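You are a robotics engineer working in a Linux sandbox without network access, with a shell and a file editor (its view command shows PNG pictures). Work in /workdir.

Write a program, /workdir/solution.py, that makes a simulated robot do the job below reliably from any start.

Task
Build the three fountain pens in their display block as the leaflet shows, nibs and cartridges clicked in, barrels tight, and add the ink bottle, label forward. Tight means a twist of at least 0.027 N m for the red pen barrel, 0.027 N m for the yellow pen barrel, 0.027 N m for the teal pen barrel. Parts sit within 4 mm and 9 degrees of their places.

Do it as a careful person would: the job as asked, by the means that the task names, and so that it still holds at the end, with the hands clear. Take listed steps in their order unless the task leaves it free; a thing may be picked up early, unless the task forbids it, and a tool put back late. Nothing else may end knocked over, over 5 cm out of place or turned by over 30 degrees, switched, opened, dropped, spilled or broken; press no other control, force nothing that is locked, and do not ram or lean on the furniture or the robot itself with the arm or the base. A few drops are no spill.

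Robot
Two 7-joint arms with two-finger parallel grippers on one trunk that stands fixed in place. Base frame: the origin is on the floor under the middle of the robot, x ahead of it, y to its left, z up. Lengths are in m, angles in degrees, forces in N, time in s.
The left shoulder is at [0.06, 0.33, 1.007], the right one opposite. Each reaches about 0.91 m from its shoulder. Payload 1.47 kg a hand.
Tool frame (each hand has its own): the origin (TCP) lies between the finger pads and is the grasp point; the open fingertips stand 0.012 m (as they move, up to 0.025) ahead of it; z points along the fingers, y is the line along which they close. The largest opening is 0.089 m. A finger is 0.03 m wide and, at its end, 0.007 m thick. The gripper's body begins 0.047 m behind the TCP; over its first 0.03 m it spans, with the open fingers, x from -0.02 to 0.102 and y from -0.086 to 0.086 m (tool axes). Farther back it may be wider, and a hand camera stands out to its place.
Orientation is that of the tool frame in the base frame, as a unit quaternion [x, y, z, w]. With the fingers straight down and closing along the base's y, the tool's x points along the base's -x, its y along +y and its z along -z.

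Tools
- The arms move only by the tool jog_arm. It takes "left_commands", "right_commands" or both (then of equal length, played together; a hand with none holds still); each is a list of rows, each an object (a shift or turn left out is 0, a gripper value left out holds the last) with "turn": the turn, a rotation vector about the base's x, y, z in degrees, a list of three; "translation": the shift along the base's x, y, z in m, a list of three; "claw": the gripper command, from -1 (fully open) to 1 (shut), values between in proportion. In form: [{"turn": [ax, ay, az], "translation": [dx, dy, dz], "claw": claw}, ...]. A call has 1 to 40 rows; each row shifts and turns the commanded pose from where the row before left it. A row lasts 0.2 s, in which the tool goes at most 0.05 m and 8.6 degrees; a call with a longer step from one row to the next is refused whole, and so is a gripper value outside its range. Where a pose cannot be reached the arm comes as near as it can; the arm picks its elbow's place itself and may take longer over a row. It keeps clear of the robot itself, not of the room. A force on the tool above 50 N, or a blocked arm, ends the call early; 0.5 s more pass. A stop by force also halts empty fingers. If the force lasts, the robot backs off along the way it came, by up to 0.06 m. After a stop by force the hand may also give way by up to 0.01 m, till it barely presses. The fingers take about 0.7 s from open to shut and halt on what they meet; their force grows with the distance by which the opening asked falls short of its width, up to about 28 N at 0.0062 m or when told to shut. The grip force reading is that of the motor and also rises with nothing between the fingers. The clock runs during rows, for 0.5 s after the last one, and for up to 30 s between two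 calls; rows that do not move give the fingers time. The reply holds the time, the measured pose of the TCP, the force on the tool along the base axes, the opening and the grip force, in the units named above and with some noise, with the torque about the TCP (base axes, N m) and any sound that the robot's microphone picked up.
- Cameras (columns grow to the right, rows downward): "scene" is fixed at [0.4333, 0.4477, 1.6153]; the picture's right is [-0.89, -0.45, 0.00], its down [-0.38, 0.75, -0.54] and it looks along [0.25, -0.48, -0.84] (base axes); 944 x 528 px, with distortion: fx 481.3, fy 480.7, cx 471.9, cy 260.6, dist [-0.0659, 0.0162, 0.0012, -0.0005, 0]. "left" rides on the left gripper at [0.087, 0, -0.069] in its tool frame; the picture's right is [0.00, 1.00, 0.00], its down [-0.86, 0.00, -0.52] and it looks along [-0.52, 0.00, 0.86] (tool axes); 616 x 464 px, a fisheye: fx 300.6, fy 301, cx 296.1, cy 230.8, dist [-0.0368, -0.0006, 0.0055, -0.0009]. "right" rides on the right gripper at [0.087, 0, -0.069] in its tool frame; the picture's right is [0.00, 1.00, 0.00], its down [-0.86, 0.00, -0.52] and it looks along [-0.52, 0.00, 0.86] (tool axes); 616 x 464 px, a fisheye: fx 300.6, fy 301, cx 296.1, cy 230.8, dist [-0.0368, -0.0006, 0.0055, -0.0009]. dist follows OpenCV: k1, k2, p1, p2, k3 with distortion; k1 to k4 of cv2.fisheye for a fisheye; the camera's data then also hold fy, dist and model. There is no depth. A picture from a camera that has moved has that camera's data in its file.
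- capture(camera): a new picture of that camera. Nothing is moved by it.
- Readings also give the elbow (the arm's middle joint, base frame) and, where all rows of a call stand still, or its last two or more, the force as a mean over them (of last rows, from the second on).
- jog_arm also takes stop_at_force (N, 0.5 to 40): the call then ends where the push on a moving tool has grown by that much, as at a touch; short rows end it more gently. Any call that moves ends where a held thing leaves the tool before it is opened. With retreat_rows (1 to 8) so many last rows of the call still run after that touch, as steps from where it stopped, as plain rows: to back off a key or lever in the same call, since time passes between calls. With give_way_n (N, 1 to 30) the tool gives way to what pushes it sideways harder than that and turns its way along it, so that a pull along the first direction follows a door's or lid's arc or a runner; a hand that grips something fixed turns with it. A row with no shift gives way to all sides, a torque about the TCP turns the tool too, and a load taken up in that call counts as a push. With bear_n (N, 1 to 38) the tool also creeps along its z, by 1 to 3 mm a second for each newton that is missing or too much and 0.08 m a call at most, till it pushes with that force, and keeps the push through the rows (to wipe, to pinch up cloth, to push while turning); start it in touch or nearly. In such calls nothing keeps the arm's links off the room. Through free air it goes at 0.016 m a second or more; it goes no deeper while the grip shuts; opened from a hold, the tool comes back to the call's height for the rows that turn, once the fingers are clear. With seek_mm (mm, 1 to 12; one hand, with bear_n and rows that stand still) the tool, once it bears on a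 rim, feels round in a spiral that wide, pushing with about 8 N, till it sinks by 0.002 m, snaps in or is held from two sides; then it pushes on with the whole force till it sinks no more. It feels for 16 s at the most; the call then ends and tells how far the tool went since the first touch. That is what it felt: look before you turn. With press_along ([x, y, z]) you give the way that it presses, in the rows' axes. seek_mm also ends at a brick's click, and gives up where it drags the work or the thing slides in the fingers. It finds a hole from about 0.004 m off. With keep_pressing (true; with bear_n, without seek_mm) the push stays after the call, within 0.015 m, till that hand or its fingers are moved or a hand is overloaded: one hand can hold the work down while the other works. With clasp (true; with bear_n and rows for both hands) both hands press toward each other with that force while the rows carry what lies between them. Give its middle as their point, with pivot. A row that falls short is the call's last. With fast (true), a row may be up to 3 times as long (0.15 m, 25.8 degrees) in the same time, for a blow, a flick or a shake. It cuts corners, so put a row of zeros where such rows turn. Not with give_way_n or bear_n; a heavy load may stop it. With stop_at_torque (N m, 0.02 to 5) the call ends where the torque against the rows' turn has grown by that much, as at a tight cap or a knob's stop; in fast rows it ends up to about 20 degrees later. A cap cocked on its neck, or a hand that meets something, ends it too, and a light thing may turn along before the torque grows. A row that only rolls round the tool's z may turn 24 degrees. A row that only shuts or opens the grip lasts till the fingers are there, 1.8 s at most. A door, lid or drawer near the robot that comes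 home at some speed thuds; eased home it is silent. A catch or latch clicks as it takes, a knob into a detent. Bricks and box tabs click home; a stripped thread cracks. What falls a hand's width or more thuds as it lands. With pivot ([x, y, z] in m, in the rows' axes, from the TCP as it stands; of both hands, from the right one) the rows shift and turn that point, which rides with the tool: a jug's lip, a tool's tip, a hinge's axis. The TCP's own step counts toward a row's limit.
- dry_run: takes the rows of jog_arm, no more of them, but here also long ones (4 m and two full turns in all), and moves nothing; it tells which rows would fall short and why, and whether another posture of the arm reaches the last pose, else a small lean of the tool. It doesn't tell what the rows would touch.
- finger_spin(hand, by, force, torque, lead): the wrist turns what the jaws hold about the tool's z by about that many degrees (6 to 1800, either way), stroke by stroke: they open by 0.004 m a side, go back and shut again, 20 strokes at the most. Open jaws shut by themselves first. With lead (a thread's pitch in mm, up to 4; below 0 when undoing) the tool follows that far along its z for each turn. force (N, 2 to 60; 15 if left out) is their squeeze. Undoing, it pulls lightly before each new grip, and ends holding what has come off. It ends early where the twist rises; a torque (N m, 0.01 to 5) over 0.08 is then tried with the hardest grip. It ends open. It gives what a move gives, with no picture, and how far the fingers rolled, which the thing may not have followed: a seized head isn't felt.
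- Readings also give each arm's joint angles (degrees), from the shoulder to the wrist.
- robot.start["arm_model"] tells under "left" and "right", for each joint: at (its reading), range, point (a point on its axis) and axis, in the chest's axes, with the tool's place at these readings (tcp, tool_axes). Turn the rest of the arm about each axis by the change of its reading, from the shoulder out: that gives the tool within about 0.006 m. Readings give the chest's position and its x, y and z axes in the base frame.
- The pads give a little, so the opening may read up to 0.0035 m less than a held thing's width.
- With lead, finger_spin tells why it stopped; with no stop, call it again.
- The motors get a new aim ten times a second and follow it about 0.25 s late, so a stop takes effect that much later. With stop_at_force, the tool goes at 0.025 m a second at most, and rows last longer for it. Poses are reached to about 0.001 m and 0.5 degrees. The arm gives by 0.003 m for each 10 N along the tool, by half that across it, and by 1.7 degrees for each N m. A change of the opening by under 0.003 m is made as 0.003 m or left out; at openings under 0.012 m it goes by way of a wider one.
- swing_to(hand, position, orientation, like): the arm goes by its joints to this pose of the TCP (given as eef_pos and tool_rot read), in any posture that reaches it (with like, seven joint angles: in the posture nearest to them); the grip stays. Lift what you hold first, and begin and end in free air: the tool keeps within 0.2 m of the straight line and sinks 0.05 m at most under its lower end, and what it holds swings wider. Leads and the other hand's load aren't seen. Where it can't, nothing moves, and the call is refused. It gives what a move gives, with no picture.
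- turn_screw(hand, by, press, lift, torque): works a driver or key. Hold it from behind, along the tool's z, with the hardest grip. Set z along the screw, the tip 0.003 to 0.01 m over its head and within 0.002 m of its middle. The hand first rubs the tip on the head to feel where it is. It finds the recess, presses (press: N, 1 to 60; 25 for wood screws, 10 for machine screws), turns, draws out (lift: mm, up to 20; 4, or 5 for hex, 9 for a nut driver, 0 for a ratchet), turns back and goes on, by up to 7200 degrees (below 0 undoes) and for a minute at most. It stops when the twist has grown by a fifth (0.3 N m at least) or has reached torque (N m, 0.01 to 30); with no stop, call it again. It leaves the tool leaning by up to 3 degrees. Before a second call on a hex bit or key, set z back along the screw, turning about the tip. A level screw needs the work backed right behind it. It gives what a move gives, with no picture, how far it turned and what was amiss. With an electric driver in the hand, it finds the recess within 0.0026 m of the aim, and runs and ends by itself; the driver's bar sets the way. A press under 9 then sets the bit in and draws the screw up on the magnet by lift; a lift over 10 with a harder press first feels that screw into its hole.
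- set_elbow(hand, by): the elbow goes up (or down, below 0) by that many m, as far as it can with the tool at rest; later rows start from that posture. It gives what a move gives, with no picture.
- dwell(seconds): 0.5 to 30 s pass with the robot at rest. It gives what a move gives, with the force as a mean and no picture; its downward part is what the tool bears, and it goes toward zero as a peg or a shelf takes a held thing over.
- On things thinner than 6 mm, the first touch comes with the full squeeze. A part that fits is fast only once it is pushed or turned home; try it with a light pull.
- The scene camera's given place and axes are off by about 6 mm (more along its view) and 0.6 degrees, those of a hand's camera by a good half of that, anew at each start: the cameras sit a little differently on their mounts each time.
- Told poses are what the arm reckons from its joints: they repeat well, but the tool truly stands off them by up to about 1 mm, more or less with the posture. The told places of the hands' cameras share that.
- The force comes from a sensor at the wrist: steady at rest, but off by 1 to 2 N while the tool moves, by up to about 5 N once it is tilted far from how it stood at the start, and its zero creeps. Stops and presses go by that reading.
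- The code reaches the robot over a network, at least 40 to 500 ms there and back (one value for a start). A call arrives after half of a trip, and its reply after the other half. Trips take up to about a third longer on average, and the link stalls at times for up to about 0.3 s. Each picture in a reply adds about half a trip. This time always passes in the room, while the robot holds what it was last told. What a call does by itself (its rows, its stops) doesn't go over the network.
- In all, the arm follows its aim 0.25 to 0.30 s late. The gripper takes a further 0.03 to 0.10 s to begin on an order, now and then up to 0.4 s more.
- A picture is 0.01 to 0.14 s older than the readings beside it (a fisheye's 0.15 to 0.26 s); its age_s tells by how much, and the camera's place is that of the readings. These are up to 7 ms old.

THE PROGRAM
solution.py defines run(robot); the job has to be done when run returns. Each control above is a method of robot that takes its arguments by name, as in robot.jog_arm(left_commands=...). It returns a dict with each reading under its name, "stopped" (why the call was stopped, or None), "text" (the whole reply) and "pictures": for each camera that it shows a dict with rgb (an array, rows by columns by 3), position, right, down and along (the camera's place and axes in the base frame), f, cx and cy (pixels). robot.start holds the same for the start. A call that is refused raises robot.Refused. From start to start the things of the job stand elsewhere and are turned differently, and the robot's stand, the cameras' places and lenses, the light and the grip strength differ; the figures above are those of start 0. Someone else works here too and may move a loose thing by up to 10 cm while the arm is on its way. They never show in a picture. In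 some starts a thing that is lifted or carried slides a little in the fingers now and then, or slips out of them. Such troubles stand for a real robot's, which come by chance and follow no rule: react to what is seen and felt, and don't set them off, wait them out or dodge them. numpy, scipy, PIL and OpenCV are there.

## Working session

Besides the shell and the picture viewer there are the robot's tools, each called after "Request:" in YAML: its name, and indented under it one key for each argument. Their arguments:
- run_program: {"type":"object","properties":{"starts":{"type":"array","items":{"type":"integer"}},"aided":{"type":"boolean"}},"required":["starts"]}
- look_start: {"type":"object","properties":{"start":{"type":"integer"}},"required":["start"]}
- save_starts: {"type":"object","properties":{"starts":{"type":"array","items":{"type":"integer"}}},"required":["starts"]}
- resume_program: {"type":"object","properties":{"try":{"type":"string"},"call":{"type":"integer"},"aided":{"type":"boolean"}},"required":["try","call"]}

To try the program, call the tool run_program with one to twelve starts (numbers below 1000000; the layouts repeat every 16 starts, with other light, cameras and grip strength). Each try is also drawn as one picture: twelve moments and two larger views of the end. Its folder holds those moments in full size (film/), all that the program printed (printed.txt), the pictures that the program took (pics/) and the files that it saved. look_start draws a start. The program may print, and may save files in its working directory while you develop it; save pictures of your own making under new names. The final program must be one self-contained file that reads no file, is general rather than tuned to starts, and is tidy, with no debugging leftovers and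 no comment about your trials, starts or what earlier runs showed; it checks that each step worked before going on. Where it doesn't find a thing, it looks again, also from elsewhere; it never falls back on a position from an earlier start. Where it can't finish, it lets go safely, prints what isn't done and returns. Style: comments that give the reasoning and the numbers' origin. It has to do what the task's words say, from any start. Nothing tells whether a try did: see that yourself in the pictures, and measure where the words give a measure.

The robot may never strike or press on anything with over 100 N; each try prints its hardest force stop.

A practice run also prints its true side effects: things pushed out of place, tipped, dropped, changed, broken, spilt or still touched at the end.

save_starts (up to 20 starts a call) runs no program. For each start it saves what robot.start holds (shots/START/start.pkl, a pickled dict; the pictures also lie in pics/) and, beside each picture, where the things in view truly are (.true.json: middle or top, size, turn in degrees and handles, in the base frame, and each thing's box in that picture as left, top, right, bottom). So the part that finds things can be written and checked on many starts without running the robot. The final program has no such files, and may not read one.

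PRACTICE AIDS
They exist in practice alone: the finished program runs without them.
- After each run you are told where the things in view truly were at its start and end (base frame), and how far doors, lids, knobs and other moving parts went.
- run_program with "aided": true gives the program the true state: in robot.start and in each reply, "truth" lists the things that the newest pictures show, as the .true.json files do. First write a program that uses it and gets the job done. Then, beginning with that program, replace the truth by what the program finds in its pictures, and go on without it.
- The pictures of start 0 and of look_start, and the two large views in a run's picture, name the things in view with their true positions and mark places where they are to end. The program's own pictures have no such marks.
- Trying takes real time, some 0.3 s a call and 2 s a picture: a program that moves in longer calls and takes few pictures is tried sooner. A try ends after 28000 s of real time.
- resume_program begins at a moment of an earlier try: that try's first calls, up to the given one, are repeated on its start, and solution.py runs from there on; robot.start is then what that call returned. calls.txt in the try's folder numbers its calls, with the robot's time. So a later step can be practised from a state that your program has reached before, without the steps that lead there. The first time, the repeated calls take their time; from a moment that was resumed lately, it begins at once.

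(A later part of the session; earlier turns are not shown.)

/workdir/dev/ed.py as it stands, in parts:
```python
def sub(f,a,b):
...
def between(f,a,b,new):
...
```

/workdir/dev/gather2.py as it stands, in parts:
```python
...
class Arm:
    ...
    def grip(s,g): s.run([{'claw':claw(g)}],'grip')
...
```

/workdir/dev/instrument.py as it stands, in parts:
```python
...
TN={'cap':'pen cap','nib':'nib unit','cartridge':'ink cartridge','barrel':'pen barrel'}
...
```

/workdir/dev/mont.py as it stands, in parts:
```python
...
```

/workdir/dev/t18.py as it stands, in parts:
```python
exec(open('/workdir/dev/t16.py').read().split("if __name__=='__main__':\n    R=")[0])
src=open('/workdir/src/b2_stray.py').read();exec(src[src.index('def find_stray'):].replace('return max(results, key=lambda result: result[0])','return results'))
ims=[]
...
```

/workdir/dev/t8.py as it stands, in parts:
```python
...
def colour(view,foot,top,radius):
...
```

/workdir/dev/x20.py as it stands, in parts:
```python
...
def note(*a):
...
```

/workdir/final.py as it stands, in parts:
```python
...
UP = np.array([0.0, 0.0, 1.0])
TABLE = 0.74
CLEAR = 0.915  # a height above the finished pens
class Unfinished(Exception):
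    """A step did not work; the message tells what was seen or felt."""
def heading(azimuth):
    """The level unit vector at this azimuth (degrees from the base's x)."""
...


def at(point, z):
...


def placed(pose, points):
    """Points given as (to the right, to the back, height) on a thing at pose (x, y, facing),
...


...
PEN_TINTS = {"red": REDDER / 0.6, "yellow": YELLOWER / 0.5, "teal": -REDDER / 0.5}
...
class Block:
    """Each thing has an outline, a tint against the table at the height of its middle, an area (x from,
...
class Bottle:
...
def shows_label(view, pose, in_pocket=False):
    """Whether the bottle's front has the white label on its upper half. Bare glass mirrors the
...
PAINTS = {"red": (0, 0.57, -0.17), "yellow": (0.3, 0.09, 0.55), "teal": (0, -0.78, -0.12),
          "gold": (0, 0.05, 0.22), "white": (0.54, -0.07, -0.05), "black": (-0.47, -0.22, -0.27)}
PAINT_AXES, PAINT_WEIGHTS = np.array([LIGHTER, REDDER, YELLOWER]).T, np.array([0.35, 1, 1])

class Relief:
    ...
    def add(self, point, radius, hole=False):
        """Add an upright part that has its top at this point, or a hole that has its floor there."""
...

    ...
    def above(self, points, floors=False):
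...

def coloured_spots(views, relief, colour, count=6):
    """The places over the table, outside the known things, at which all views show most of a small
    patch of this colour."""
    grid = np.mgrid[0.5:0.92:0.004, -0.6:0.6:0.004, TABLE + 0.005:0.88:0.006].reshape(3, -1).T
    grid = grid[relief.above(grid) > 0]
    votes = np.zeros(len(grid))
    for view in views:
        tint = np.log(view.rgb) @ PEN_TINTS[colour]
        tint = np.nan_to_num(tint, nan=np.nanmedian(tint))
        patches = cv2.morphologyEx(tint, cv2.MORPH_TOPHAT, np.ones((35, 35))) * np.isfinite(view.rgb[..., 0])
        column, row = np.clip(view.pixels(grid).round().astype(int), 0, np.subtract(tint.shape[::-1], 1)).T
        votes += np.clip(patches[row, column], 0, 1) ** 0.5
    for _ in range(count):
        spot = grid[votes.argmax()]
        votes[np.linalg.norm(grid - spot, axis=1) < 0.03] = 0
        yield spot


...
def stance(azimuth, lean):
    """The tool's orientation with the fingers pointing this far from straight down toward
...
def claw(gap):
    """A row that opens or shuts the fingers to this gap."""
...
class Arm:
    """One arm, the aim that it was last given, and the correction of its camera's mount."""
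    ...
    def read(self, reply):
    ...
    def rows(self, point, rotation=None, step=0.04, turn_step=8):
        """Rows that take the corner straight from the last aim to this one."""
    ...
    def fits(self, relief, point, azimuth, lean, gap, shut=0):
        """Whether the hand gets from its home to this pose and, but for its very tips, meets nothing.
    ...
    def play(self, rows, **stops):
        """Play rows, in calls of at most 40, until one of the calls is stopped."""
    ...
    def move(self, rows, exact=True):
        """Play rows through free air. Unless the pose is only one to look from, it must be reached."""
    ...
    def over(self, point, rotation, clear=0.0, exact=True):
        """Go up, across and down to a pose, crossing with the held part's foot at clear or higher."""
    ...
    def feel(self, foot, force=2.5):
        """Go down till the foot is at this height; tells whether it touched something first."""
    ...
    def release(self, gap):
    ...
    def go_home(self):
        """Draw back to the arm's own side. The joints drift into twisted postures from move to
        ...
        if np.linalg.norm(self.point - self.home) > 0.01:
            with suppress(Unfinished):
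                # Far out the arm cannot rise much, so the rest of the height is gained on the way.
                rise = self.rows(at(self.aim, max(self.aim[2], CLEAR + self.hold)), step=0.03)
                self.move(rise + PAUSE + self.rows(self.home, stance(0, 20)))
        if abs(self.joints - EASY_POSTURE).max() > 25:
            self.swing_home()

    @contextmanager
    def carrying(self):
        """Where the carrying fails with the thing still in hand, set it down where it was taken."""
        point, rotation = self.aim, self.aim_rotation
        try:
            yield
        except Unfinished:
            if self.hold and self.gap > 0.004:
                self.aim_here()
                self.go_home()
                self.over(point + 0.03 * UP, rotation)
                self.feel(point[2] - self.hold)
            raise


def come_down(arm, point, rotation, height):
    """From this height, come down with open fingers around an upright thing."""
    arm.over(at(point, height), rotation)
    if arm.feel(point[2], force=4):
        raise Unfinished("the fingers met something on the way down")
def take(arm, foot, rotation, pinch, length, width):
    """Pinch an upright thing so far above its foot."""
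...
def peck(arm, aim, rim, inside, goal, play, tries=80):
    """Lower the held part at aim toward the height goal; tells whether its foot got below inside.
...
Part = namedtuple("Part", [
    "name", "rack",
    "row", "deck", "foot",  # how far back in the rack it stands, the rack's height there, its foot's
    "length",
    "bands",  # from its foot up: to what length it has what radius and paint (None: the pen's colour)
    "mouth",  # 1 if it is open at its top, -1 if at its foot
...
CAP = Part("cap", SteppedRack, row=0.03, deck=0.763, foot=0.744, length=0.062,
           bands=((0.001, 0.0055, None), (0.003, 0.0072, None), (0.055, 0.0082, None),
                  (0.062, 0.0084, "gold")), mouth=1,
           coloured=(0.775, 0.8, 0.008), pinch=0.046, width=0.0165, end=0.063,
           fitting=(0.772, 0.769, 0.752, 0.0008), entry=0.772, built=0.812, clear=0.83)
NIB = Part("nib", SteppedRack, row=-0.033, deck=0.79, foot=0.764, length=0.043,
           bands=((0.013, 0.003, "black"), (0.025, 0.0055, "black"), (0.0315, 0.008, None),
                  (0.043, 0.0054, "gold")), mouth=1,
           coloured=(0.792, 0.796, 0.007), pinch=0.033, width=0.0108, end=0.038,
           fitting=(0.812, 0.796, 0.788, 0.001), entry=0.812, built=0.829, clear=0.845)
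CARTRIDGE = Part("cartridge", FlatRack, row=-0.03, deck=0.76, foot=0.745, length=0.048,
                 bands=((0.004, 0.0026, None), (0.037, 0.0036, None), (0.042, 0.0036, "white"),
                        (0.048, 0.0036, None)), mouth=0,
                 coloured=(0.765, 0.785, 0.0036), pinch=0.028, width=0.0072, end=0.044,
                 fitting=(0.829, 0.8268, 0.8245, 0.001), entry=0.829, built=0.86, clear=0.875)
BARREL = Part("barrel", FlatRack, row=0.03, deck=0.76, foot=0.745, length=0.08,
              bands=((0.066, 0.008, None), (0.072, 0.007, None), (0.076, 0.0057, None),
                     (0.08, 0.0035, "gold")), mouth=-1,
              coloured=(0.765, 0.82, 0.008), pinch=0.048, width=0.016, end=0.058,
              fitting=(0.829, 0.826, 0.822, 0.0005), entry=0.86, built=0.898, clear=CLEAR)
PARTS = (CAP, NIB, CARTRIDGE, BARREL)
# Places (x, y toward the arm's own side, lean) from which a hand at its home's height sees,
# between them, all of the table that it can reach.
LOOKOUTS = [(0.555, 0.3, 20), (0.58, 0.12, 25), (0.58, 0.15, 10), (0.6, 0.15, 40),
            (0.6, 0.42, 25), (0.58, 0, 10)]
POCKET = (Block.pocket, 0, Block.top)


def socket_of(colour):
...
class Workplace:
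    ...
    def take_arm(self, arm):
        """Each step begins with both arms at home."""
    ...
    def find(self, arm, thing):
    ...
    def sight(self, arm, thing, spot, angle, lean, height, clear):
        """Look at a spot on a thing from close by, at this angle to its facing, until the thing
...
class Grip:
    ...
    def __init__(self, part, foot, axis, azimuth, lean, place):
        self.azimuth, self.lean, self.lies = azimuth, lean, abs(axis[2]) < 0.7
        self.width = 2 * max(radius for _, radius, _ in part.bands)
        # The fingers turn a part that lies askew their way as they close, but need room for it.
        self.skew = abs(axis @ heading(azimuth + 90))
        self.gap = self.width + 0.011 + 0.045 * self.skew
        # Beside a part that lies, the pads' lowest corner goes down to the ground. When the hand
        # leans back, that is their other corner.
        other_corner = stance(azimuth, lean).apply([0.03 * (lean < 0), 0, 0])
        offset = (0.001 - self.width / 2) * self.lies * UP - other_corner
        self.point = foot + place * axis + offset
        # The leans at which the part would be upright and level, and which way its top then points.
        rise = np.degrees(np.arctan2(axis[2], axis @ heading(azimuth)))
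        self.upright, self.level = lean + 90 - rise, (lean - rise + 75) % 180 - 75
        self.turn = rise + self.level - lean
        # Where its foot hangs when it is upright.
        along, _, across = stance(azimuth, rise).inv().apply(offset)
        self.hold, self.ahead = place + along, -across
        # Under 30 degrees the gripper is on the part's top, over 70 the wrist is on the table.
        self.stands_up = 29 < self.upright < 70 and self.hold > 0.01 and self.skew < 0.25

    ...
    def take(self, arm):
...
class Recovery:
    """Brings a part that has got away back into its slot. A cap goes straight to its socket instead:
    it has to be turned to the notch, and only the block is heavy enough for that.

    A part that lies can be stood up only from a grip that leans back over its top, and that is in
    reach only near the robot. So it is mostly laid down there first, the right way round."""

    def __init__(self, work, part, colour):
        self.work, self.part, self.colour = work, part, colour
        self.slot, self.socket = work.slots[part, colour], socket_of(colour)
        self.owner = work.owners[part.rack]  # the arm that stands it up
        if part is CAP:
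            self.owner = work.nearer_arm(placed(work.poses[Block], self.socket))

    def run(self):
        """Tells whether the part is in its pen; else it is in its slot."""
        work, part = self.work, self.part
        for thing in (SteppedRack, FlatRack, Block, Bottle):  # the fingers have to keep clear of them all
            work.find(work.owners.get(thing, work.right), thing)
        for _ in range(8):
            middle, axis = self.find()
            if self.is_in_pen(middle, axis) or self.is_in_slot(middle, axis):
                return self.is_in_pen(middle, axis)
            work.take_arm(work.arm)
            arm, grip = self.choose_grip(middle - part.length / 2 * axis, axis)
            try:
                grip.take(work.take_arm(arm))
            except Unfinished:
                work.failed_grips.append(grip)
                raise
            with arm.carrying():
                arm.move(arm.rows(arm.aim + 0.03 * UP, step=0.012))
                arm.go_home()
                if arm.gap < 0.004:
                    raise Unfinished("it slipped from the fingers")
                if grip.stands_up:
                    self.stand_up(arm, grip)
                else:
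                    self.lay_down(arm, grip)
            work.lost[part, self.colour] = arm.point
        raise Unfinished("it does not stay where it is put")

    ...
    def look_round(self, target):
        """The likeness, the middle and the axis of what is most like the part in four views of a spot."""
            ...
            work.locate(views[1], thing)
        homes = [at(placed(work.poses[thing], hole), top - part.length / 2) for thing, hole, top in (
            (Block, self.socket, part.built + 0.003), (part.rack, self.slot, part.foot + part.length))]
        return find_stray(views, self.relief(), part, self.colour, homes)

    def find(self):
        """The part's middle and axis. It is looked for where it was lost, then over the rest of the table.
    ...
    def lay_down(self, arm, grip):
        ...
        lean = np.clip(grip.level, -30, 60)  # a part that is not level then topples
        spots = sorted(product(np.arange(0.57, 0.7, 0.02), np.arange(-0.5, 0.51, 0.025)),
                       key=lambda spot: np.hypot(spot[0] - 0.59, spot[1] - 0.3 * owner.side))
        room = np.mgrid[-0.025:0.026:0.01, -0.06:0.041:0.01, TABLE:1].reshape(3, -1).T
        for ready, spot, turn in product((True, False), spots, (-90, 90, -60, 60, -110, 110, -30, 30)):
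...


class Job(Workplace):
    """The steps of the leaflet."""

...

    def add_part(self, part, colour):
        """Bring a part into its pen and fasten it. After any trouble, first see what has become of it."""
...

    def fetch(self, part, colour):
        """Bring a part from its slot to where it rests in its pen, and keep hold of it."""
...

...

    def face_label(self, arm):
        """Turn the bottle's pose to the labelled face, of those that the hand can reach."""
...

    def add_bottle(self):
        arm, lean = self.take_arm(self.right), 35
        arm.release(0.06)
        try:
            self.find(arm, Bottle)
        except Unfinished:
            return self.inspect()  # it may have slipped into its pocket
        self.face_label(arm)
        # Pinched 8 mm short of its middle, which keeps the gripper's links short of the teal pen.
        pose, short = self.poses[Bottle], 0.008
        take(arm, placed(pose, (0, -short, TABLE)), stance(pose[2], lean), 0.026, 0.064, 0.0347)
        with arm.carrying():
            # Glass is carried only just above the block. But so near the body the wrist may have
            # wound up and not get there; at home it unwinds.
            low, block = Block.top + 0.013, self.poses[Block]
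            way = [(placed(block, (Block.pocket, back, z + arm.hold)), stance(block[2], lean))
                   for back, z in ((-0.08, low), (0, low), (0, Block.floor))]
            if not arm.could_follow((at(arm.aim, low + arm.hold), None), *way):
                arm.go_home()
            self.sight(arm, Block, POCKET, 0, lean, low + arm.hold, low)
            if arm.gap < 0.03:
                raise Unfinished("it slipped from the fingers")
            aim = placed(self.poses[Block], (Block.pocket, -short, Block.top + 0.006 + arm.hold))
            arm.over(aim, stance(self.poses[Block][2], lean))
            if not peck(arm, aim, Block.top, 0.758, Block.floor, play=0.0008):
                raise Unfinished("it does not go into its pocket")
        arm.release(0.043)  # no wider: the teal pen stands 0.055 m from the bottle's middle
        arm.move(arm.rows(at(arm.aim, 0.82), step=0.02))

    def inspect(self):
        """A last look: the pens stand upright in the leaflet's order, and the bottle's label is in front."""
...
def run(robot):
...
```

View /workdir/runs/074_start145/film.png

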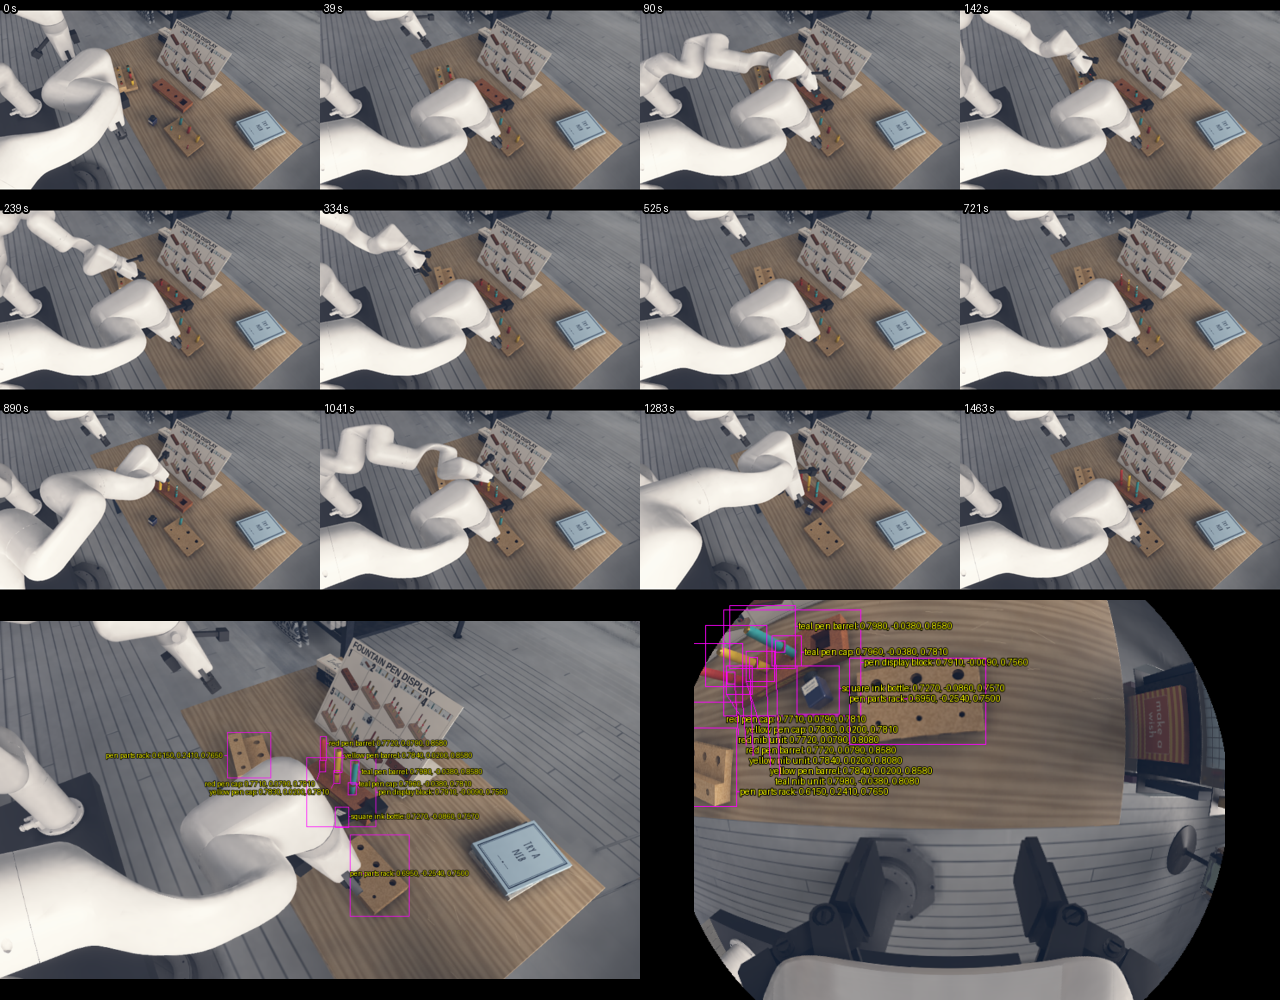

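```bash
cd /workdir; ls runs/074_start145/pics | grep png | tail -75 | tr '\n' ' '; echo; grep -n "" runs/074_start145/calls.txt | sed -n 655,720p | tr '\n' ';'; grep -l "ink bottle" runs/*/printed.txt | while read f; do echo $f; grep -h "^ink bottle" $f | head -3; done | tail -60
```

```text
395_right.png 405_right.png 409_right.png 414_right.png 418_right.png 423_right.png 430_right.png 445_right.png 452_right.png 468_right.png 475_right.png 490_right.png 497_right.png 505_left.png 555_right.png 563_right.png 573_left.png 634_right.png 641_right.png 651_right.png 713_right.png 716_right.png 727_right.png 730_right.png 733_right.png 736_right.png 739_right.png 742_right.png 746_right.png 752_right.png 755_right.png 759_right.png 762_right.png 765_right.png 768_right.png 772_right.png 778_right.png 781_right.png 784_right.png 787_right.png 790_right.png 795_right.png 798_right.png 801_right.png 804_right.png 807_right.png 810_right.png 816_right.png 819_right.png 823_right.png 826_right.png 829_right.png 832_right.png 836_right.png 842_right.png 845_right.png 848_right.png 851_right.png 854_right.png 857_right.png 861_right.png 867_right.png 870_right.png 873_right.png 876_right.png 879_right.png 883_right.png 887_right.png 893_right.png 896_right.png 899_right.png 902_right.png 905_right.png 908_right.png 912_right.png 
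655:655 1228.0 s capture;656:656 1230.9 s jog_arm;657:657 1232.0 s dwell;658:658 1232.0 s capture;659:659 1234.2 s jog_arm;660:660 1236.9 s jog_arm;661:661 1238.6 s jog_arm;662:662 1238.7 s dry_run;663:663 1240.7 s jog_arm;664:664 1241.8 s jog_arm;665:665 1245.6 s jog_arm;666:666 1247.3 s jog_arm;667:667 1248.1 s jog_arm;668:668 1249.2 s dwell;669:669 1249.2 s capture;670:670 1251.0 s jog_arm;671:671 1252.0 s dwell;672:672 1252.1 s capture;673:673 1253.3 s jog_arm;674:674 1254.3 s dwell;675:675 1254.4 s capture;676:676 1255.9 s jog_arm;677:677 1257.0 s dwell;678:678 1257.0 s capture;679:679 1259.2 s jog_arm;680:680 1260.2 s dwell;681:681 1260.3 s capture;682:682 1263.3 s jog_arm;683:683 1264.4 s dwell;684:684 1264.4 s capture;685:685 1267.2 s jog_arm;686:686 1270.0 s jog_arm;687:687 1271.0 s dwell;688:688 1271.1 s capture;689:689 1272.3 s jog_arm;690:690 1275.0 s jog_arm;691:691 1276.0 s jog_arm;692:692 1276.7 s jog_arm;693:693 1277.8 s dwell;694:694 1277.9 s capture;695:695 1279.6 s jog_arm;696:696 1280.7 s dwell;697:697 1280.7 s capture;698:698 1281.9 s jog_arm;699:699 1282.9 s dwell;700:700 1283.0 s capture;701:701 1284.5 s jog_arm;702:702 1285.6 s dwell;703:703 1285.6 s capture;704:704 1287.8 s jog_arm;705:705 1288.8 s dwell;706:706 1288.9 s capture;707:707 1291.8 s jog_arm;708:708 1292.8 s dwell;709:709 1292.9 s capture;710:710 1295.7 s jog_arm;711:711 1298.4 s jog_arm;712:712 1299.5 s dwell;713:713 1299.5 s capture;714:714 1300.7 s jog_arm;715:715 1303.4 s jog_arm;716:716 1304.4 s jog_arm;717:717 1305.2 s jog_arm;718:718 1306.3 s dwell;719:719 1306.3 s capture;720:720 1308.0 s jog_arm;runs/002_start0/printed.txt
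runs/020_start1/printed.txt
runs/022_start14/printed.txt
runs/022_start2/printed.txt
runs/022_start3/printed.txt
runs/022_start6/printed.txt
runs/023_start10/printed.txt
runs/023_start11/printed.txt
runs/023_start13/printed.txt
runs/023_start15/printed.txt
runs/023_start16/printed.txt
runs/023_start21/printed.txt
runs/023_start22/printed.txt
runs/023_start28/printed.txt
runs/023_start4/printed.txt
runs/023_start7/printed.txt
runs/023_start8/printed.txt
runs/023_start9/printed.txt
runs/024_start32/printed.txt
ink bottle: its label is on no side that the hand can reach
runs/024_start37/printed.txt
runs/024_start38/printed.txt
ink bottle: its label is on no side that the hand can reach
ink bottle: its label is on no side that the hand can reach
ink bottle: its label is on no side that the hand can reach
runs/025_start37/printed.txt
runs/032_start56/printed.txt
runs/046_start0/printed.txt
runs/046_start1/printed.txt
runs/046_start2/printed.txt
runs/046_start3/printed.txt
runs/046_start4/printed.txt
runs/046_start5/printed.txt
runs/046_start6/printed.txt
runs/046_start7/printed.txt
runs/054_start101/printed.txt
ink bottle: it was not between the fingers
runs/062_start129/printed.txt
ink bottle: two looks at the ink bottle do not agree
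ink bottle: two looks at the ink bottle do not agree
ink bottle: two looks at the ink bottle do not agree
runs/074_start145/printed.txt
ink bottle: stopped in row 7 (right hand): the held thing left the tool; the commanded pose is now the measured one
ink bottle: the bottle's label does not show in its place
ink bottle: the bottle's label does not show in its place
runs/074_start152/printed.txt
ink bottle: it was not between the fingers
```

```bash
cd /workdir && python3 dev/mont.py /tmp/m.png 3 0.85 - runs/074_start145/pics/{716,727,730,733,746,755}_right.png; cat dev/ed.py; cat dev/x7.py; cat dev/x20.py; cat dev/instrument.py | head -80; cat mk.sh
```

```text
def sub(f,a,b):
    s=open(f).read();assert s.count(a)==1,(f,a,s.count(a));open(f,'w').write(s.replace(a,b))
def between(f,a,b,new):
    s=open(f).read();i=s.index(a);j=s.index(b,i) if b else len(s);open(f,'w').write(s[:i]+new+s[j:])
A,B,C,D=('/workdir/src/%s.py'%n for n in('a_head','b_vision','c_motion','d_job'));I='/workdir/dev/instrument.py'

# ---- no drops of caps, no screwing, no bottle
DROP_P=0.5
for c in Block.sockets: PLAN[c+' cap add_part']=None
Job.tighten=lambda s,p,c:s.arm.release(0.023)
def _nob(s): s.sight(s.take_arm(s.right),Block,(0,0,Block.top),0,30,0.93,CLEAR)
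Job.add_bottle=_nob


# ---- injected drops, to practise the recovery
import zlib
DROP_P=0.4;SHOW=0
RNG=[None];PLAN={}
_p2=Arm.play
def _play2(s,rows,**k):
    c=_caller();st=STEP[0]
    if s.hold and s.gap>0.004 and st.endswith('add_part') and 'fetch' in ''.join(f.name for f in traceback.extract_stack()):
        if st not in PLAN: PLAN[st]=RNG[0].choice(['lift','carry','hover','peck'],p=[.1,.5,.25,.15]) if RNG[0].random()<DROP_P else None
        kind='carry' if c.endswith('stand_off') else 'hover' if c.endswith('insert') else 'peck' if c.endswith(('peck','feel')) else 'lift' if c.endswith('fetch') else ''
        if kind==PLAN[st]:
            PLAN[st]=None;n=RNG[0].integers(1 if kind=='lift' else 0,len(rows)) if not c.endswith('feel') else 0
            if c.endswith('feel'): rows=[{}]
            rows=[dict(r) for r in rows[:n+2]];rows[n].update(claw(max(0.013,s.gap+0.005))[0])
            _p2(s,rows);r=_p2(s,claw(0));s.aim_here();r['stopped']='the held thing left the tool'
            note('DROP',st[:-9],kind,s.point.round(3));return r
    return _p2(s,rows,**k)
Arm.play=_play2
_run0=_run
def _run(robot):
    RNG[0]=np.random.default_rng(zlib.crc32(robot.start['pictures']['left']['rgb'].tobytes()))
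    _run0(robot)

# ---- caps only, and a bound on the time
DROP_P=0.5;SHOW=40
_at2=Job.attempt
def _attempt2(s,what,step,*a):
    if what=='teal nib':
        s.arm.go_home();s.sight(s.take_arm(s.right),Block,(0,0,Block.top),0,50,0.92,CLEAR)
        note('END',[(round((TR[c+' pen cap']['yaw']-TR['pen display block']['yaw']+180)%360-180),TR[c+' pen cap']['centre'][2]) for c in Block.sockets]);raise SystemError
    return _at2(s,what,step,*a)
Job.attempt=_attempt2
_l3=Arm.look
def _look3(s):
    if s.robot.last['clock']>2600 if hasattr(s.robot,'last') and isinstance(s.robot.last,dict) and 'clock' in s.robot.last else False: note('TIME');raise SystemError
    return _l3(s)
Arm.look=_look3
_note=note
def note(*a):
    if str(a[0]).startswith(('  saw','EXC','  Grip','  EndTo')) or 'left the tool' in str(a): print('NOTE',*a)
    else: _note(*a)


# ================= development logging only
import pickle, sys, traceback
np.set_printoptions(precision=4,suppress=True,linewidth=200)
SHOW=14;LOG=[];TR={};NOTES=[];STEP=['']
def note(*a): s=' '.join(map(str,a));NOTES.append(s);print('NOTE',s)
def _learn(r):
    for x in r.get('truth',[]):
        n=x['name'] if x['name']!='pen parts rack' else 'rackL' if x['size'][2]>0.04 else 'rackR'
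        TR[n]=x
class Spy:
    def __init__(s,rb): s.rb=rb;s.start=rb.start;s.Refused=rb.Refused;_learn(rb.start)
    def __getattr__(s,n):
        def f(**k):
            try: r=getattr(s.rb,n)(**k)
            except s.rb.Refused as e: note('REFUSED',n,e);raise
            _learn(r);s.last=r
            return r
        return f
def _caller():
    return '/'.join(f.name for f in traceback.extract_stack()[:-2] if f.name not in('run','_run','_run_code','_run_module_as_main','_attempt','over','move','attempt','<module>','w','play','_play','<dictcomp>'))[-40:]
_p=Arm.play
def _play(s,rows,**k):
    r=_p(s,rows,**k);h=s.hand
    extra=[l[:200] for l in r['text'].split('\n') if not l.startswith(('left_','right_','clock','chest','left joints','right joints','stops so far')) and 'changed by as much' not in l]
    print(_caller(),h[0],r['clock'],'p',s.point,'foot %.4f'%s.foot,'e',((s.point-s.aim)*1000).round(1),'F',r[h+'_contact_force'],'M',r[h+'_ft_torque'],'g',s.gap,r[h+'_grasp_force'],'q',s.joints.round().astype(int),'STOP' if r['stopped'] else '',extra or '')
    return r
Arm.play=_play
_l=Arm.look
def _look(s):
    v=_l(s);LOG.append(dict(label=_caller(),step=STEP[0],hand=s.hand,p=s.point,R=s.rotation.as_quat(),gap=s.gap,hold=s.hold,mount=s.mount.copy(),truth=dict(TR)));return v
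Arm.look=_look
_loc=Workplace.locate
NAMES={Block:'pen display block',SteppedRack:'rackL',FlatRack:'rackR',Bottle:'square ink bottle'}
def _locate(s,view,thing):
    ok=_loc(s,view,thing);t=TR.get(NAMES[thing]);p=s.poses.get(thing)
    LOG[-1].update(thing=thing.__name__,pose=None if p is None else p.copy(),ok=ok)
    print('  LOC',len(LOG)-1,thing.__name__,ok,p,'err',((p-[*t['centre'][:2],t['yaw']+90])*[1000,1000,1]).round(1) if t and p is not None else '')
    return ok
Workplace.locate=_locate
def _wrap(name,show):
    f=globals()[name]
    def w(*a,**k):
        r=f(*a,**k);show(a,k,r);return r
    globals()[name]=w
_wrap('fit',lambda a,k,r:print('  FIT',getattr(a[1],'__name__','arc'),r[0],round(r[1],2),a[0][0].mount*1000) if k or isinstance(a[1],Arc) else None)
_wrap('search',lambda a,k,r:print('  SEARCH',a[1].__name__,[(p,round(s,2)) for p,s in r]))
_wrap('name_colours',lambda a,k,r:print('  COL',r))
_wrap('shows_label',lambda a,k,r:print('  LABEL',r))
TN={'cap':'pen cap','nib':'nib unit','cartridge':'ink cartridge','barrel':'pen barrel'}
FINDS=[];REC=[None]
_rr=Recovery.run;_lr=Recovery.look_round
def _lround(s,t): REC[0]=s;return _lr(s,t)
Recovery.look_round=_lround
def _rrun(s):
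    r=_rr(s);note('RECOVERED',s.colour,s.part.name,'in pen' if r else 'in slot');return r
Recovery.run=_rrun
def _shown(a,k,r):
    s=REC[0];sc,m,ax=r;t=TR.get(s.colour+' '+TN[s.part.name]);r=(m-ax*s.part.length/2,ax,sc)
    LOG[-1]['stray']=dict(part=s.part.name,colour=s.colour,poses={k.__name__:v.copy() for k,v in s.work.poses.items()},added=[(p.name,c) for p,c in s.work.added],slots={(p.name,c):v for (p,c),v in s.work.slots.items()},result=r)
    note('  saw',s.colour[0],s.part.name,'%.2f'%sc,m.round(3),'az %d tilt %d'%(np.degrees(np.arctan2(ax[1],ax[0])),np.degrees(np.arccos(ax[2]))),*(('err',((m-t['centre'])*1000).round(),'T',t['yaw'],t['tilt']) if t else ()))
_wrap('find_stray',_shown)
_wrap('shows_clip',lambda a,k,r:note('  clip',a[2],r,*(('T',round((TR[a[2]+' pen cap']['yaw']-TR['pen display block']['yaw']+180)%360-180),TR[a[2]+' pen cap']['centre'][2]) if TR else ())))
_wrap('sink_cap',lambda a,k,r:note('  sink',r,len(a[2]),'at',round(np.degrees(np.arctan2(*a[0].aim_rotation.apply([0,1,0])[1::-1]))-90-a[2][0])))
_cg=Recovery.choose_grip
def _choose(s,f,ax):
    arm,g=_cg(s,f,ax);note('  '+type(g).__name__,arm.hand[0],'aside %d lean %d skew %.2f'%(g.azimuth-arm.bearing(f),g.lean,g.skew),'up %d'%g.upright if g.stands_up else 'lev %d'%g.level);return arm,g
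Recovery.choose_grip=_choose
_at=Job.attempt
def _attempt(s,what,step,*a):
    STEP[0]=what+' '+step.__name__;print('=====',STEP[0]);ok=_at(s,what,step,*a)
    if not ok: note('FAILED',what)
    return ok
Job.attempt=_attempt
_ui=Unfinished.__init__
def _u(s,*a): note('UNFINISHED',STEP[0],*a);Exception.__init__(s,*a)
Unfinished.__init__=_u
_run=run
def run(robot):
#!/bin/sh
cd /workdir; cat src/a_head.py src/b_vision.py src/b2_stray.py src/c_motion.py src/d_job.py > final.py
if [ "$1" = dev ]; then cat final.py dev/instrument.py $2 > solution.py; else cp final.py solution.py; fi
python3 -c "import ast;ast.parse(open('/workdir/solution.py').read())"
```

View /tmp/m.png

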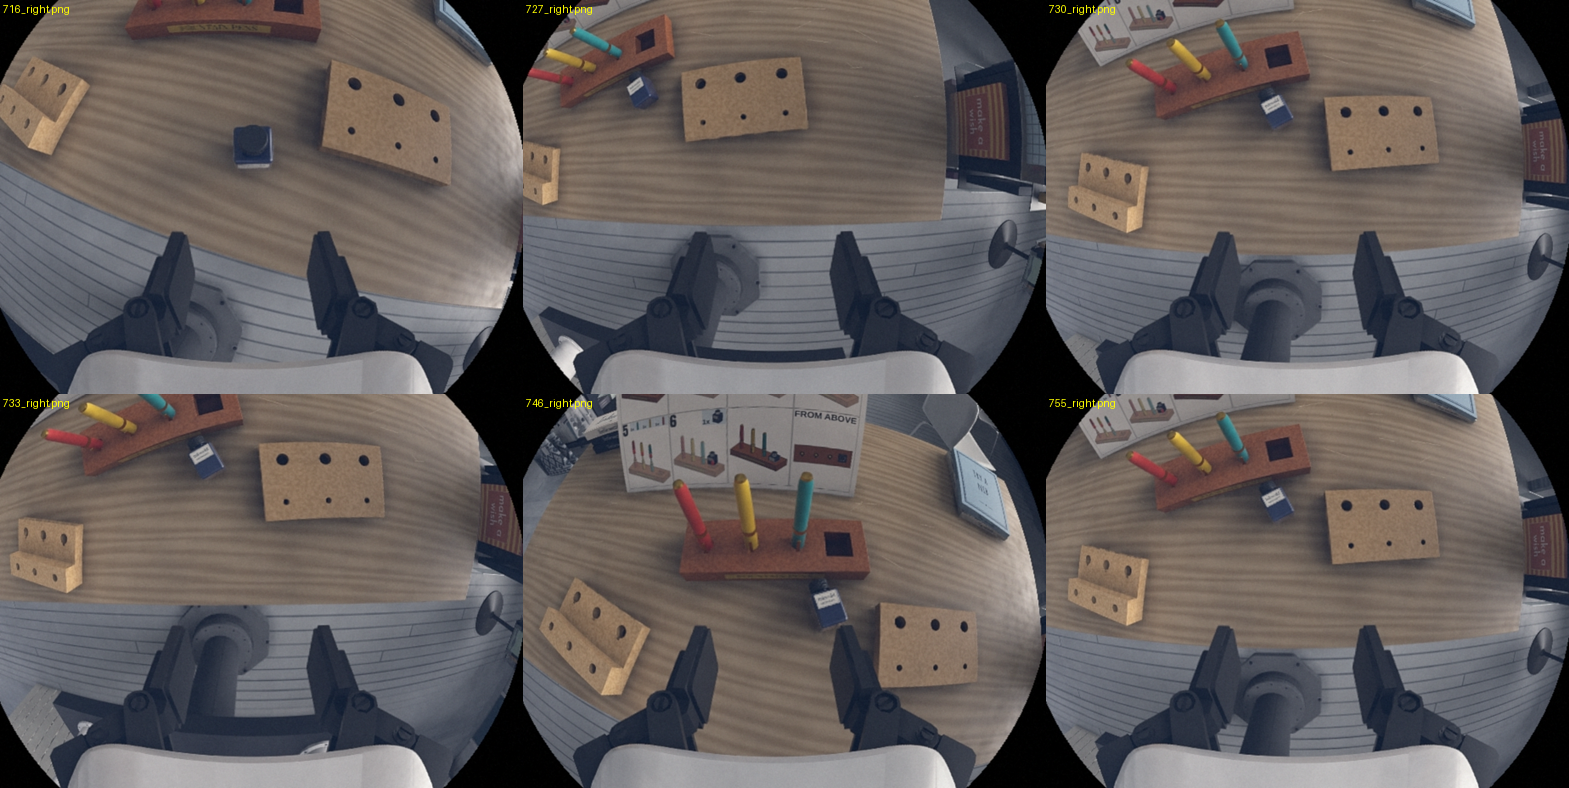

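```bash
cd /workdir && sed -n 80,120p dev/instrument.py; cat dev/lastlook.py; cat dev/x19.py; cat dev/notes.sh; ls runs/072_start*/ | head -20; cat dev/t48.py | head -40; nproc
```

```text
def run(robot):
    out=sys.stdout;sys.stdout=open('log.txt','w')
    try: _run(Spy(robot))
    except Exception: note('EXC',traceback.format_exc())
    sys.stdout.close();sys.stdout=out
    pickle.dump(LOG,open('log.pkl','wb'))
    print('\n'.join(n[:300] for n in NOTES[:SHOW]),open('log.txt').read().split('\n')[-2][:100])
import glob,json,os,pickle,sys,numpy as np
from PIL import Image
sys.path.insert(0,'/workdir')
import final as S
def load(png):
    j=json.load(open(png[:-4]+'.json'));j={k:(np.array(v) if isinstance(v,list) else v) for k,v in j.items()}
    j['rgb']=np.array(Image.open(png).convert('RGB'));return j
def views():
    out=[]
    for d in sorted(sum((glob.glob(f'runs/{r}_start*') for r in ('045','051','054','061','062','063','064')),[])):
        if 'Done.' not in open(d+'/printed.txt').read(): continue
        ps=sorted(glob.glob(d+'/pics/*_right.png'),key=lambda p:int(os.path.basename(p).split('_')[0]))
        for p in ps[-2:] if d.endswith('061_start110') else ps[-1:]:
            v=S.View(load(p),0.043,np.zeros(6))
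            r=S.search(v,S.Block)
            if not r: print(d,'no block');continue
            pose,s=max(r,key=lambda r:r[1]);out.append((p,pose,s))
    return out
if __name__=='__main__':
    V=views();pickle.dump(V,open('dev/last.pkl','wb'))
    crops=[]
    for p,pose,s in V:
        v=S.View(load(p),0.043,np.zeros(6));bp=S.at(S.placed(pose,S.POCKET),pose[2])
        spots=[[(r,-0.0175,0.75+z) for r in np.linspace(-0.01,0.01,9)] for z in (0.036,0.033,0.03,0.027,0.024,0.008)]
        L=np.log(v.colours(v.pixels(S.placed(bp,spots)))[...,2]).mean(1)
        print(p[5:17],round(s,2),(L[:-1]-L[-1]).round(2))
        c=v.pixels(S.placed(bp,(0,-0.0175,0.78)));x,y=c.round().astype(int)
        crops.append(Image.open(p).convert('RGB').crop((x-35,y-40,x+35,y+30)).resize((140,140),Image.BICUBIC))
    W=Image.new('RGB',(140*12,140*((len(crops)+11)//12)))
    for i,c in enumerate(crops): W.paste(c,(140*(i%12),140*(i//12)))
    W.save('/tmp/a.png')

# ---- resume: tell the state and stop
def _run(robot):
    a=Arm(robot,'right');note(a.point,a.force,a.gap,[l[:100] for l in robot.start['text'].split('\n') if not l.startswith(('left_','right_','chest','left j','right j'))])
    a.look()
    note([(n,TR[n]['centre'],TR[n].get('tilt')) for n in TR if n.startswith('red')])
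#!/bin/sh
for r in "$@"; do echo "## $r"; grep -h '^NOTE' $r/log.txt | cut -c6-150 | sed 's/ add_part//; s/UNFINISHED/!!/' | uniq -c | sed 's/^ *1 //; s/^ *//'; done
runs/072_start121/:
calls.txt
film
film.png
log.pkl
log.txt
pics
printed.txt
solution.py

runs/072_start122/:
calls.txt
film
film.png
log.pkl
log.txt
pics
printed.txt
solution.py

exec(open('/workdir/dev/sv.py').read())
from PIL import Image
rows=[]
for run,pose,c,ns in (('054_start107',(0.749,-0.017,-3),'teal',('077_left','086_right','091_right','096_right','101_right','121_right','126_right','130_right','135_right','154_right')),('054_start105',(0.723,0.003,12),'yellow',('118_left','127_left','132_left','137_left','141_left','165_left','170_left','174_left','179_left','188_left')),('054_start105',(0.723,0.003,12),'yellow',('192_left','232_left','239_left','256_left','260_left','264_left','269_left','273_left','278_left','282_left')),('054_start105',(0.723,0.003,12),'yellow',('302_left','310_left','354_left','357_left','430_left','434_left','439_left','480_left','531_left','535_left'))):
    ims=[]
    for n in ns:
        v=View(cam.load('runs/%s/pics/%s'%(run,n)),0.03,np.zeros(6));q=np.clip(v.pixels(at(placed(np.array(pose),socket_of(c)),0.79)).astype(int),0,[615,463])
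        im=cv2.resize(np.pad(v.lens['rgb'],((50,50),(35,35),(0,0)))[q[1]:q[1]+100,q[0]:q[0]+70],None,fx=2,fy=2,interpolation=cv2.INTER_CUBIC);cv2.putText(im,n[:5],(2,12),0,0.45,(255,255,255));ims.append(im)
    rows.append(np.hstack(ims))
Image.fromarray(np.vstack(rows)).save('/tmp/a.png')
2
```

```bash
cd /workdir && python3 - <<'E'
from PIL import Image
fs=['runs/074_start145/pics/746_right.png','runs/074_start145/pics/733_right.png','runs/074_start145/pics/716_right.png','runs/002_start0/pics/030_right.png']
cs=[(358,245),(240,75),(297,172),(296,215)]
M=Image.new('RGB',(1600,400))
for k,(f,c) in enumerate(zip(fs,cs)):
    r=45 if k<3 else 85
    M.paste(Image.open(f).convert('RGB').crop((c[0]-r,c[1]-r,c[0]+r,c[1]+r)).resize((400,400),Image.LANCZOS),(400*k,0))
M.save('/tmp/m.png')
E
```

```text
(no output)
```

View /tmp/m.png

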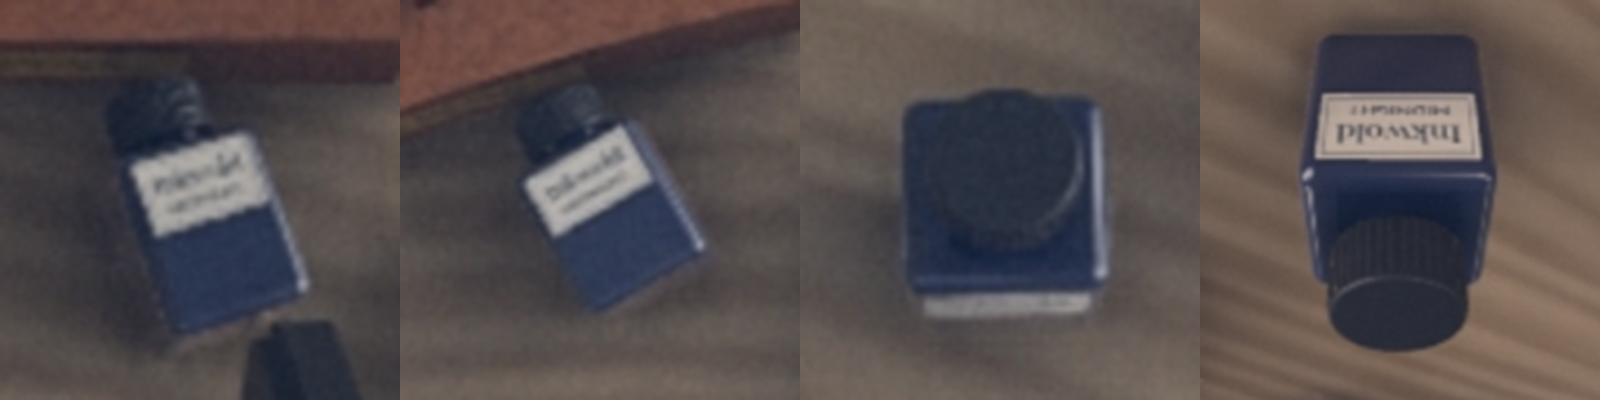

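```bash
cd /workdir && cat > dev/e1.py <<'E'
exec(open('dev/ed.py').read())
B2='/workdir/src/b2_stray.py'
sub(B2,'''          "gold": (0, 0.05, 0.22), "white": (0.54, -0.07, -0.05), "black": (-0.47, -0.22, -0.27)}
''','''          "gold": (0, 0.05, 0.22), "white": (0.54, -0.07, -0.05), "black": (-0.47, -0.22, -0.27),
          "blue": (-0.35, -0.3, -0.55)}
''')
sub(B2,'''def coloured_spots(views, relief, colour, count=6):
    """The places over the table, outside the known things, at which all views show most of a small
    patch of this colour."""
''','''def coloured_spots(views, relief, colour, count=6):
    """The places over the table, outside the known things, at which all views show most of a small
    patch of this colour: up to 35 pixels wide for a pen's part, 75 for the bottle."""
    weights, size = (Bottle.tint, 75) if colour == "blue" else (PEN_TINTS[colour], 35)
''')
sub(B2,"np.log(view.rgb) @ PEN_TINTS[colour]","np.log(view.rgb) @ weights")
sub(B2,'''        patches = cv2.morphologyEx(tint, cv2.MORPH_TOPHAT, np.ones((35, 35))) * np.isfinite(view.rgb[..., 0])
''','''        patches = cv2.morphologyEx(tint, cv2.MORPH_TOPHAT, np.ones((size, size)))
        patches *= np.isfinite(view.rgb[..., 0])
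''')
sub(D,'''PARTS = (CAP, NIB, CARTRIDGE, BARREL)
''','''PARTS = (CAP, NIB, CARTRIDGE, BARREL)
# The bottle as a stray part: its square body passes for a round one, and it is taken by its cap.
BOTTLE = Part(Bottle.name, rack=None, row=None, deck=TABLE, foot=TABLE, length=0.061,
              bands=((0.044, 0.019, None), (0.061, 0.012, "black")), mouth=0,
              coloured=None, pinch=0.052, width=0.035, end=0.052,
              fitting=(Block.top, 0.758, Block.floor, 0.0008), entry=Block.top, built=0.811, clear=CLEAR)
''')
sub(D,'''POCKET = (Block.pocket, 0, Block.top)
''','''POCKET = (Block.pocket, 0, Block.top)
SPOTS = list(product(np.arange(0.57, 0.7, 0.02), np.arange(-0.5, 0.51, 0.025)))  # near the table's front
''')
sub(D,'''        self.gap = self.width + 0.011 + 0.045 * self.skew
''','''        self.gap = self.width + max(0.011, 0.55 * self.width) + 0.045 * self.skew
''')
sub(D,'''    reach only near the robot. So it is mostly laid down there first, the right way round."""

''','''    reach only near the robot. So it is mostly laid down there first, the right way round."""
    obstacles = (SteppedRack, FlatRack, Block, Bottle)

''')
sub(D,'''        self.owner = work.owners[part.rack]  # the arm that stands it up
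''','''        # The holes that it may stand in, each with the height of its top there.
        self.homes = [(Block, self.socket, part.built + 0.003),
                      (part.rack, self.slot, part.foot + part.length)]
        self.owner = work.owners[part.rack]  # the arm that stands it up
''')
sub(D,'''        for thing in (SteppedRack, FlatRack, Block, Bottle):  # the fingers have to keep clear of them all
''','''        for thing in self.obstacles:
''')
sub(D,'''        homes = [at(placed(work.poses[thing], hole), top - part.length / 2) for thing, hole, top in (
            (Block, self.socket, part.built + 0.003), (part.rack, self.slot, part.foot + part.length))]
''','''        homes = [at(placed(work.poses[thing], hole), top - part.length / 2) for thing, hole, top in self.homes]
''')
sub(D,'''        spots = sorted(product(np.arange(0.57, 0.7, 0.02), np.arange(-0.5, 0.51, 0.025)),
                       key=lambda spot: np.hypot(spot[0] - 0.59, spot[1] - 0.3 * owner.side))
''','''        spots = sorted(SPOTS, key=lambda spot: np.hypot(spot[0] - 0.59, spot[1] - 0.3 * owner.side))
''')
sub(D,'''class Job(Workplace):
''','''class BottleRecovery(Recovery):
    """The bottle's socket is its pocket. For a slot, any roomy spot before the right arm will do."""
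    obstacles, handy = (SteppedRack, FlatRack, Block), np.array([0.59, -0.2])

    def __init__(self, work):
        self.work, self.part, self.colour, self.owner = work, BOTTLE, "blue", work.right
        self.socket, self.homes = POCKET, [(Block, POCKET, BOTTLE.built)]
        work.poses.pop(Bottle, None)

    def is_roomy(self, spot, relief, room):
        around = at(spot, TABLE) + room * heading(np.arange(0, 360, 15))
        return np.linalg.norm(spot[:2] - self.handy) < 0.16 and relief.above(around).min() >= 0

    def is_in_slot(self, middle, axis):
        # The open fingers reach 0.045 m out from its middle.
        return axis[2] > 0.9 and middle[2] < TABLE + 0.04 and self.is_roomy(middle, self.relief(), 0.045)

    def stand_up(self, arm, grip):
        relief, spots = self.relief(), sorted(SPOTS, key=lambda spot: np.linalg.norm(spot - self.handy))
        for spot, aside in product(spots, (0, -30, 30, -60, 60)):
            azimuth = arm.bearing(spot) + aside
            point = at(spot, TABLE + arm.hold) - grip.ahead * heading(azimuth)
            if self.is_roomy(spot, relief, 0.06) and arm.fits(relief, point, azimuth, grip.upright, 0.05):
                arm.over(point + 0.02 * UP, stance(azimuth, grip.upright))
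                arm.feel(TABLE - 0.01)
                arm.release(arm.gap + 0.015)
                return
        raise Unfinished("there is no free spot to stand it on")


class Job(Workplace):
''')
between(D,'''    def add_part(self, part, colour):''','''    def fetch(self, part, colour):''','''    @contextmanager
    def handling(self, part, colour):
        """After any trouble a part counts as lost, so that the next try first sees what has become of it."""
        try:
            yield
        except Unfinished:
            if self.arm.hold or (part, colour) not in self.lost:
                self.lost[part, colour] = self.arm.point
            raise
        self.added.add((part, colour))

    def add_part(self, part, colour):
        """Bring a part into its pen and fasten it."""
        with self.handling(part, colour):
            if (part, colour) not in self.lost or not Recovery(self, part, colour).run():
                self.fetch(part, colour)
            {CAP: self.seat, BARREL: self.tighten}.get(part, self.click_in)(part, colour)

''')
between(D,'''    def face_label(self, arm):''','''        # Pinched 8 mm short''','''    def add_bottle(self):
        with self.handling(BOTTLE, "blue"):
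            if (BOTTLE, "blue") not in self.lost or not BottleRecovery(self).run():
                self.fetch_bottle()

    def face_label(self, arm):
        """Turn the bottle's pose to the labelled face. Where that is not one that the hand can reach,
        lift the bottle by its cap and turn it, a quarter round at a time."""
        for _ in range(4):
            bearing, found = arm.bearing(self.poses[Bottle]), self.poses[Bottle][2]
            asides = sorted((found - bearing) % 90 - np.array([0, 90]), key=abs)
            for aside in takewhile(lambda aside: abs(aside) < 65, asides):
                self.poses[Bottle][2] = bearing + aside
                view = self.sight(arm, Bottle, (0, 0, Bottle.middle), 0, 35, 0.86, CLEAR)
                if shows_label(view, self.poses[Bottle]):
                    return
            foot = at(self.poses[Bottle], TABLE)
            take(arm, foot, stance(bearing + 45, 35), BOTTLE.pinch, BOTTLE.length, 0.024)
            arm.over(arm.aim + 0.004 * UP, stance(bearing - 45, 35))
            arm.feel(TABLE - 0.002)
            arm.release(0.06)
            arm.go_home()
        raise Unfinished("its label is not to be seen")

    def fetch_bottle(self):
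        arm, lean = self.take_arm(self.right), 35
        arm.release(0.06)
        self.find(arm, Bottle)
        self.face_label(arm)
''')
sub(D,"peck(arm, aim, Block.top, 0.758, Block.floor, play=0.0008)","peck(arm, aim, *BOTTLE.fitting)")
# instrument
sub(I,"'barrel':'pen barrel'}","'barrel':'pen barrel','ink bottle':'ink bottle'}")
sub(I,"t=TR.get(s.colour+' '+TN[s.part.name])","t=TR.get(s.colour.replace('blue','square')+' '+TN[s.part.name])")
E
python3 dev/e1.py && cat > dev/x21.py <<'E'

# ---- the bottle only; it is let go on purpose at a random place, several times, to practise the recovery
import zlib
SHOW=60;DROPS=[2];RNG=[None];SKIP_PENS=True
_at3=Job.attempt
def _attempt3(s,what,step,*a):
    if SKIP_PENS and (step.__name__=='add_part' or what=='last look'): return True
    if step.__name__=='add_bottle':
        WORK[0]=s
        ok=_at3(s,what,step,*a)
        s.arm.go_home();s.sight(s.take_arm(s.right),Block,(0,0,Block.top),0,50,0.92,CLEAR)
        b=TR['square ink bottle'];note('END',ok,b['centre'],round((b['yaw']-TR['pen display block']['yaw']+180)%360-180),b['tilt']);return ok
    return _at3(s,what,step,*a)
Job.attempt=_attempt3;WORK=[None]
_cf=Arm.could_follow
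def _could(s,*poses):
    if traceback.extract_stack()[-2].name=='fetch_bottle' and DROPS[0]>0:
        DROPS[0]-=1;g=RNG[0];blk=WORK[0].poses[Block]
        end=placed(blk,(Block.pocket,0,0));t=g.uniform(0.1,1.0)
        p=at(s.aim*(1-t)+end*t+g.normal(0,0.008,3),0.79+s.hold+g.uniform(0,0.012))
        s.over(p,stance(blk[2]+g.uniform(-25,25),35),exact=False)
        az=g.uniform(0,360);tilt=g.uniform(25,45)
        R=Rotation.from_rotvec(tilt*heading(az),degrees=True)*s.aim_rotation
        s.move(s.rows(s.aim+0.01*UP,R),exact=False)
        s.play(claw(0.05)+claw(0.06));s.move(s.rows(s.aim+0.05*UP),exact=False);s.play(claw(0))
        note('DROP',round(t,2),s.point.round(3));raise Unfinished('it slipped from the fingers')
    return _cf(s,*poses)
Arm.could_follow=_could
_run0=_run
def _run(robot):
    RNG[0]=np.random.default_rng(zlib.crc32(robot.start['pictures']['left']['rgb'].tobytes()))
    _run0(robot)
_l3=Arm.look
def _look3(s):
    if len(LOG)>170: note('TIME');raise SystemError
    return _l3(s)
Arm.look=_look3
E
./mk.sh dev dev/x21.py && awk 'length>110' final.py
```

```text
        homes = [at(placed(work.poses[thing], hole), top - part.length / 2) for thing, hole, top in self.homes]
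```

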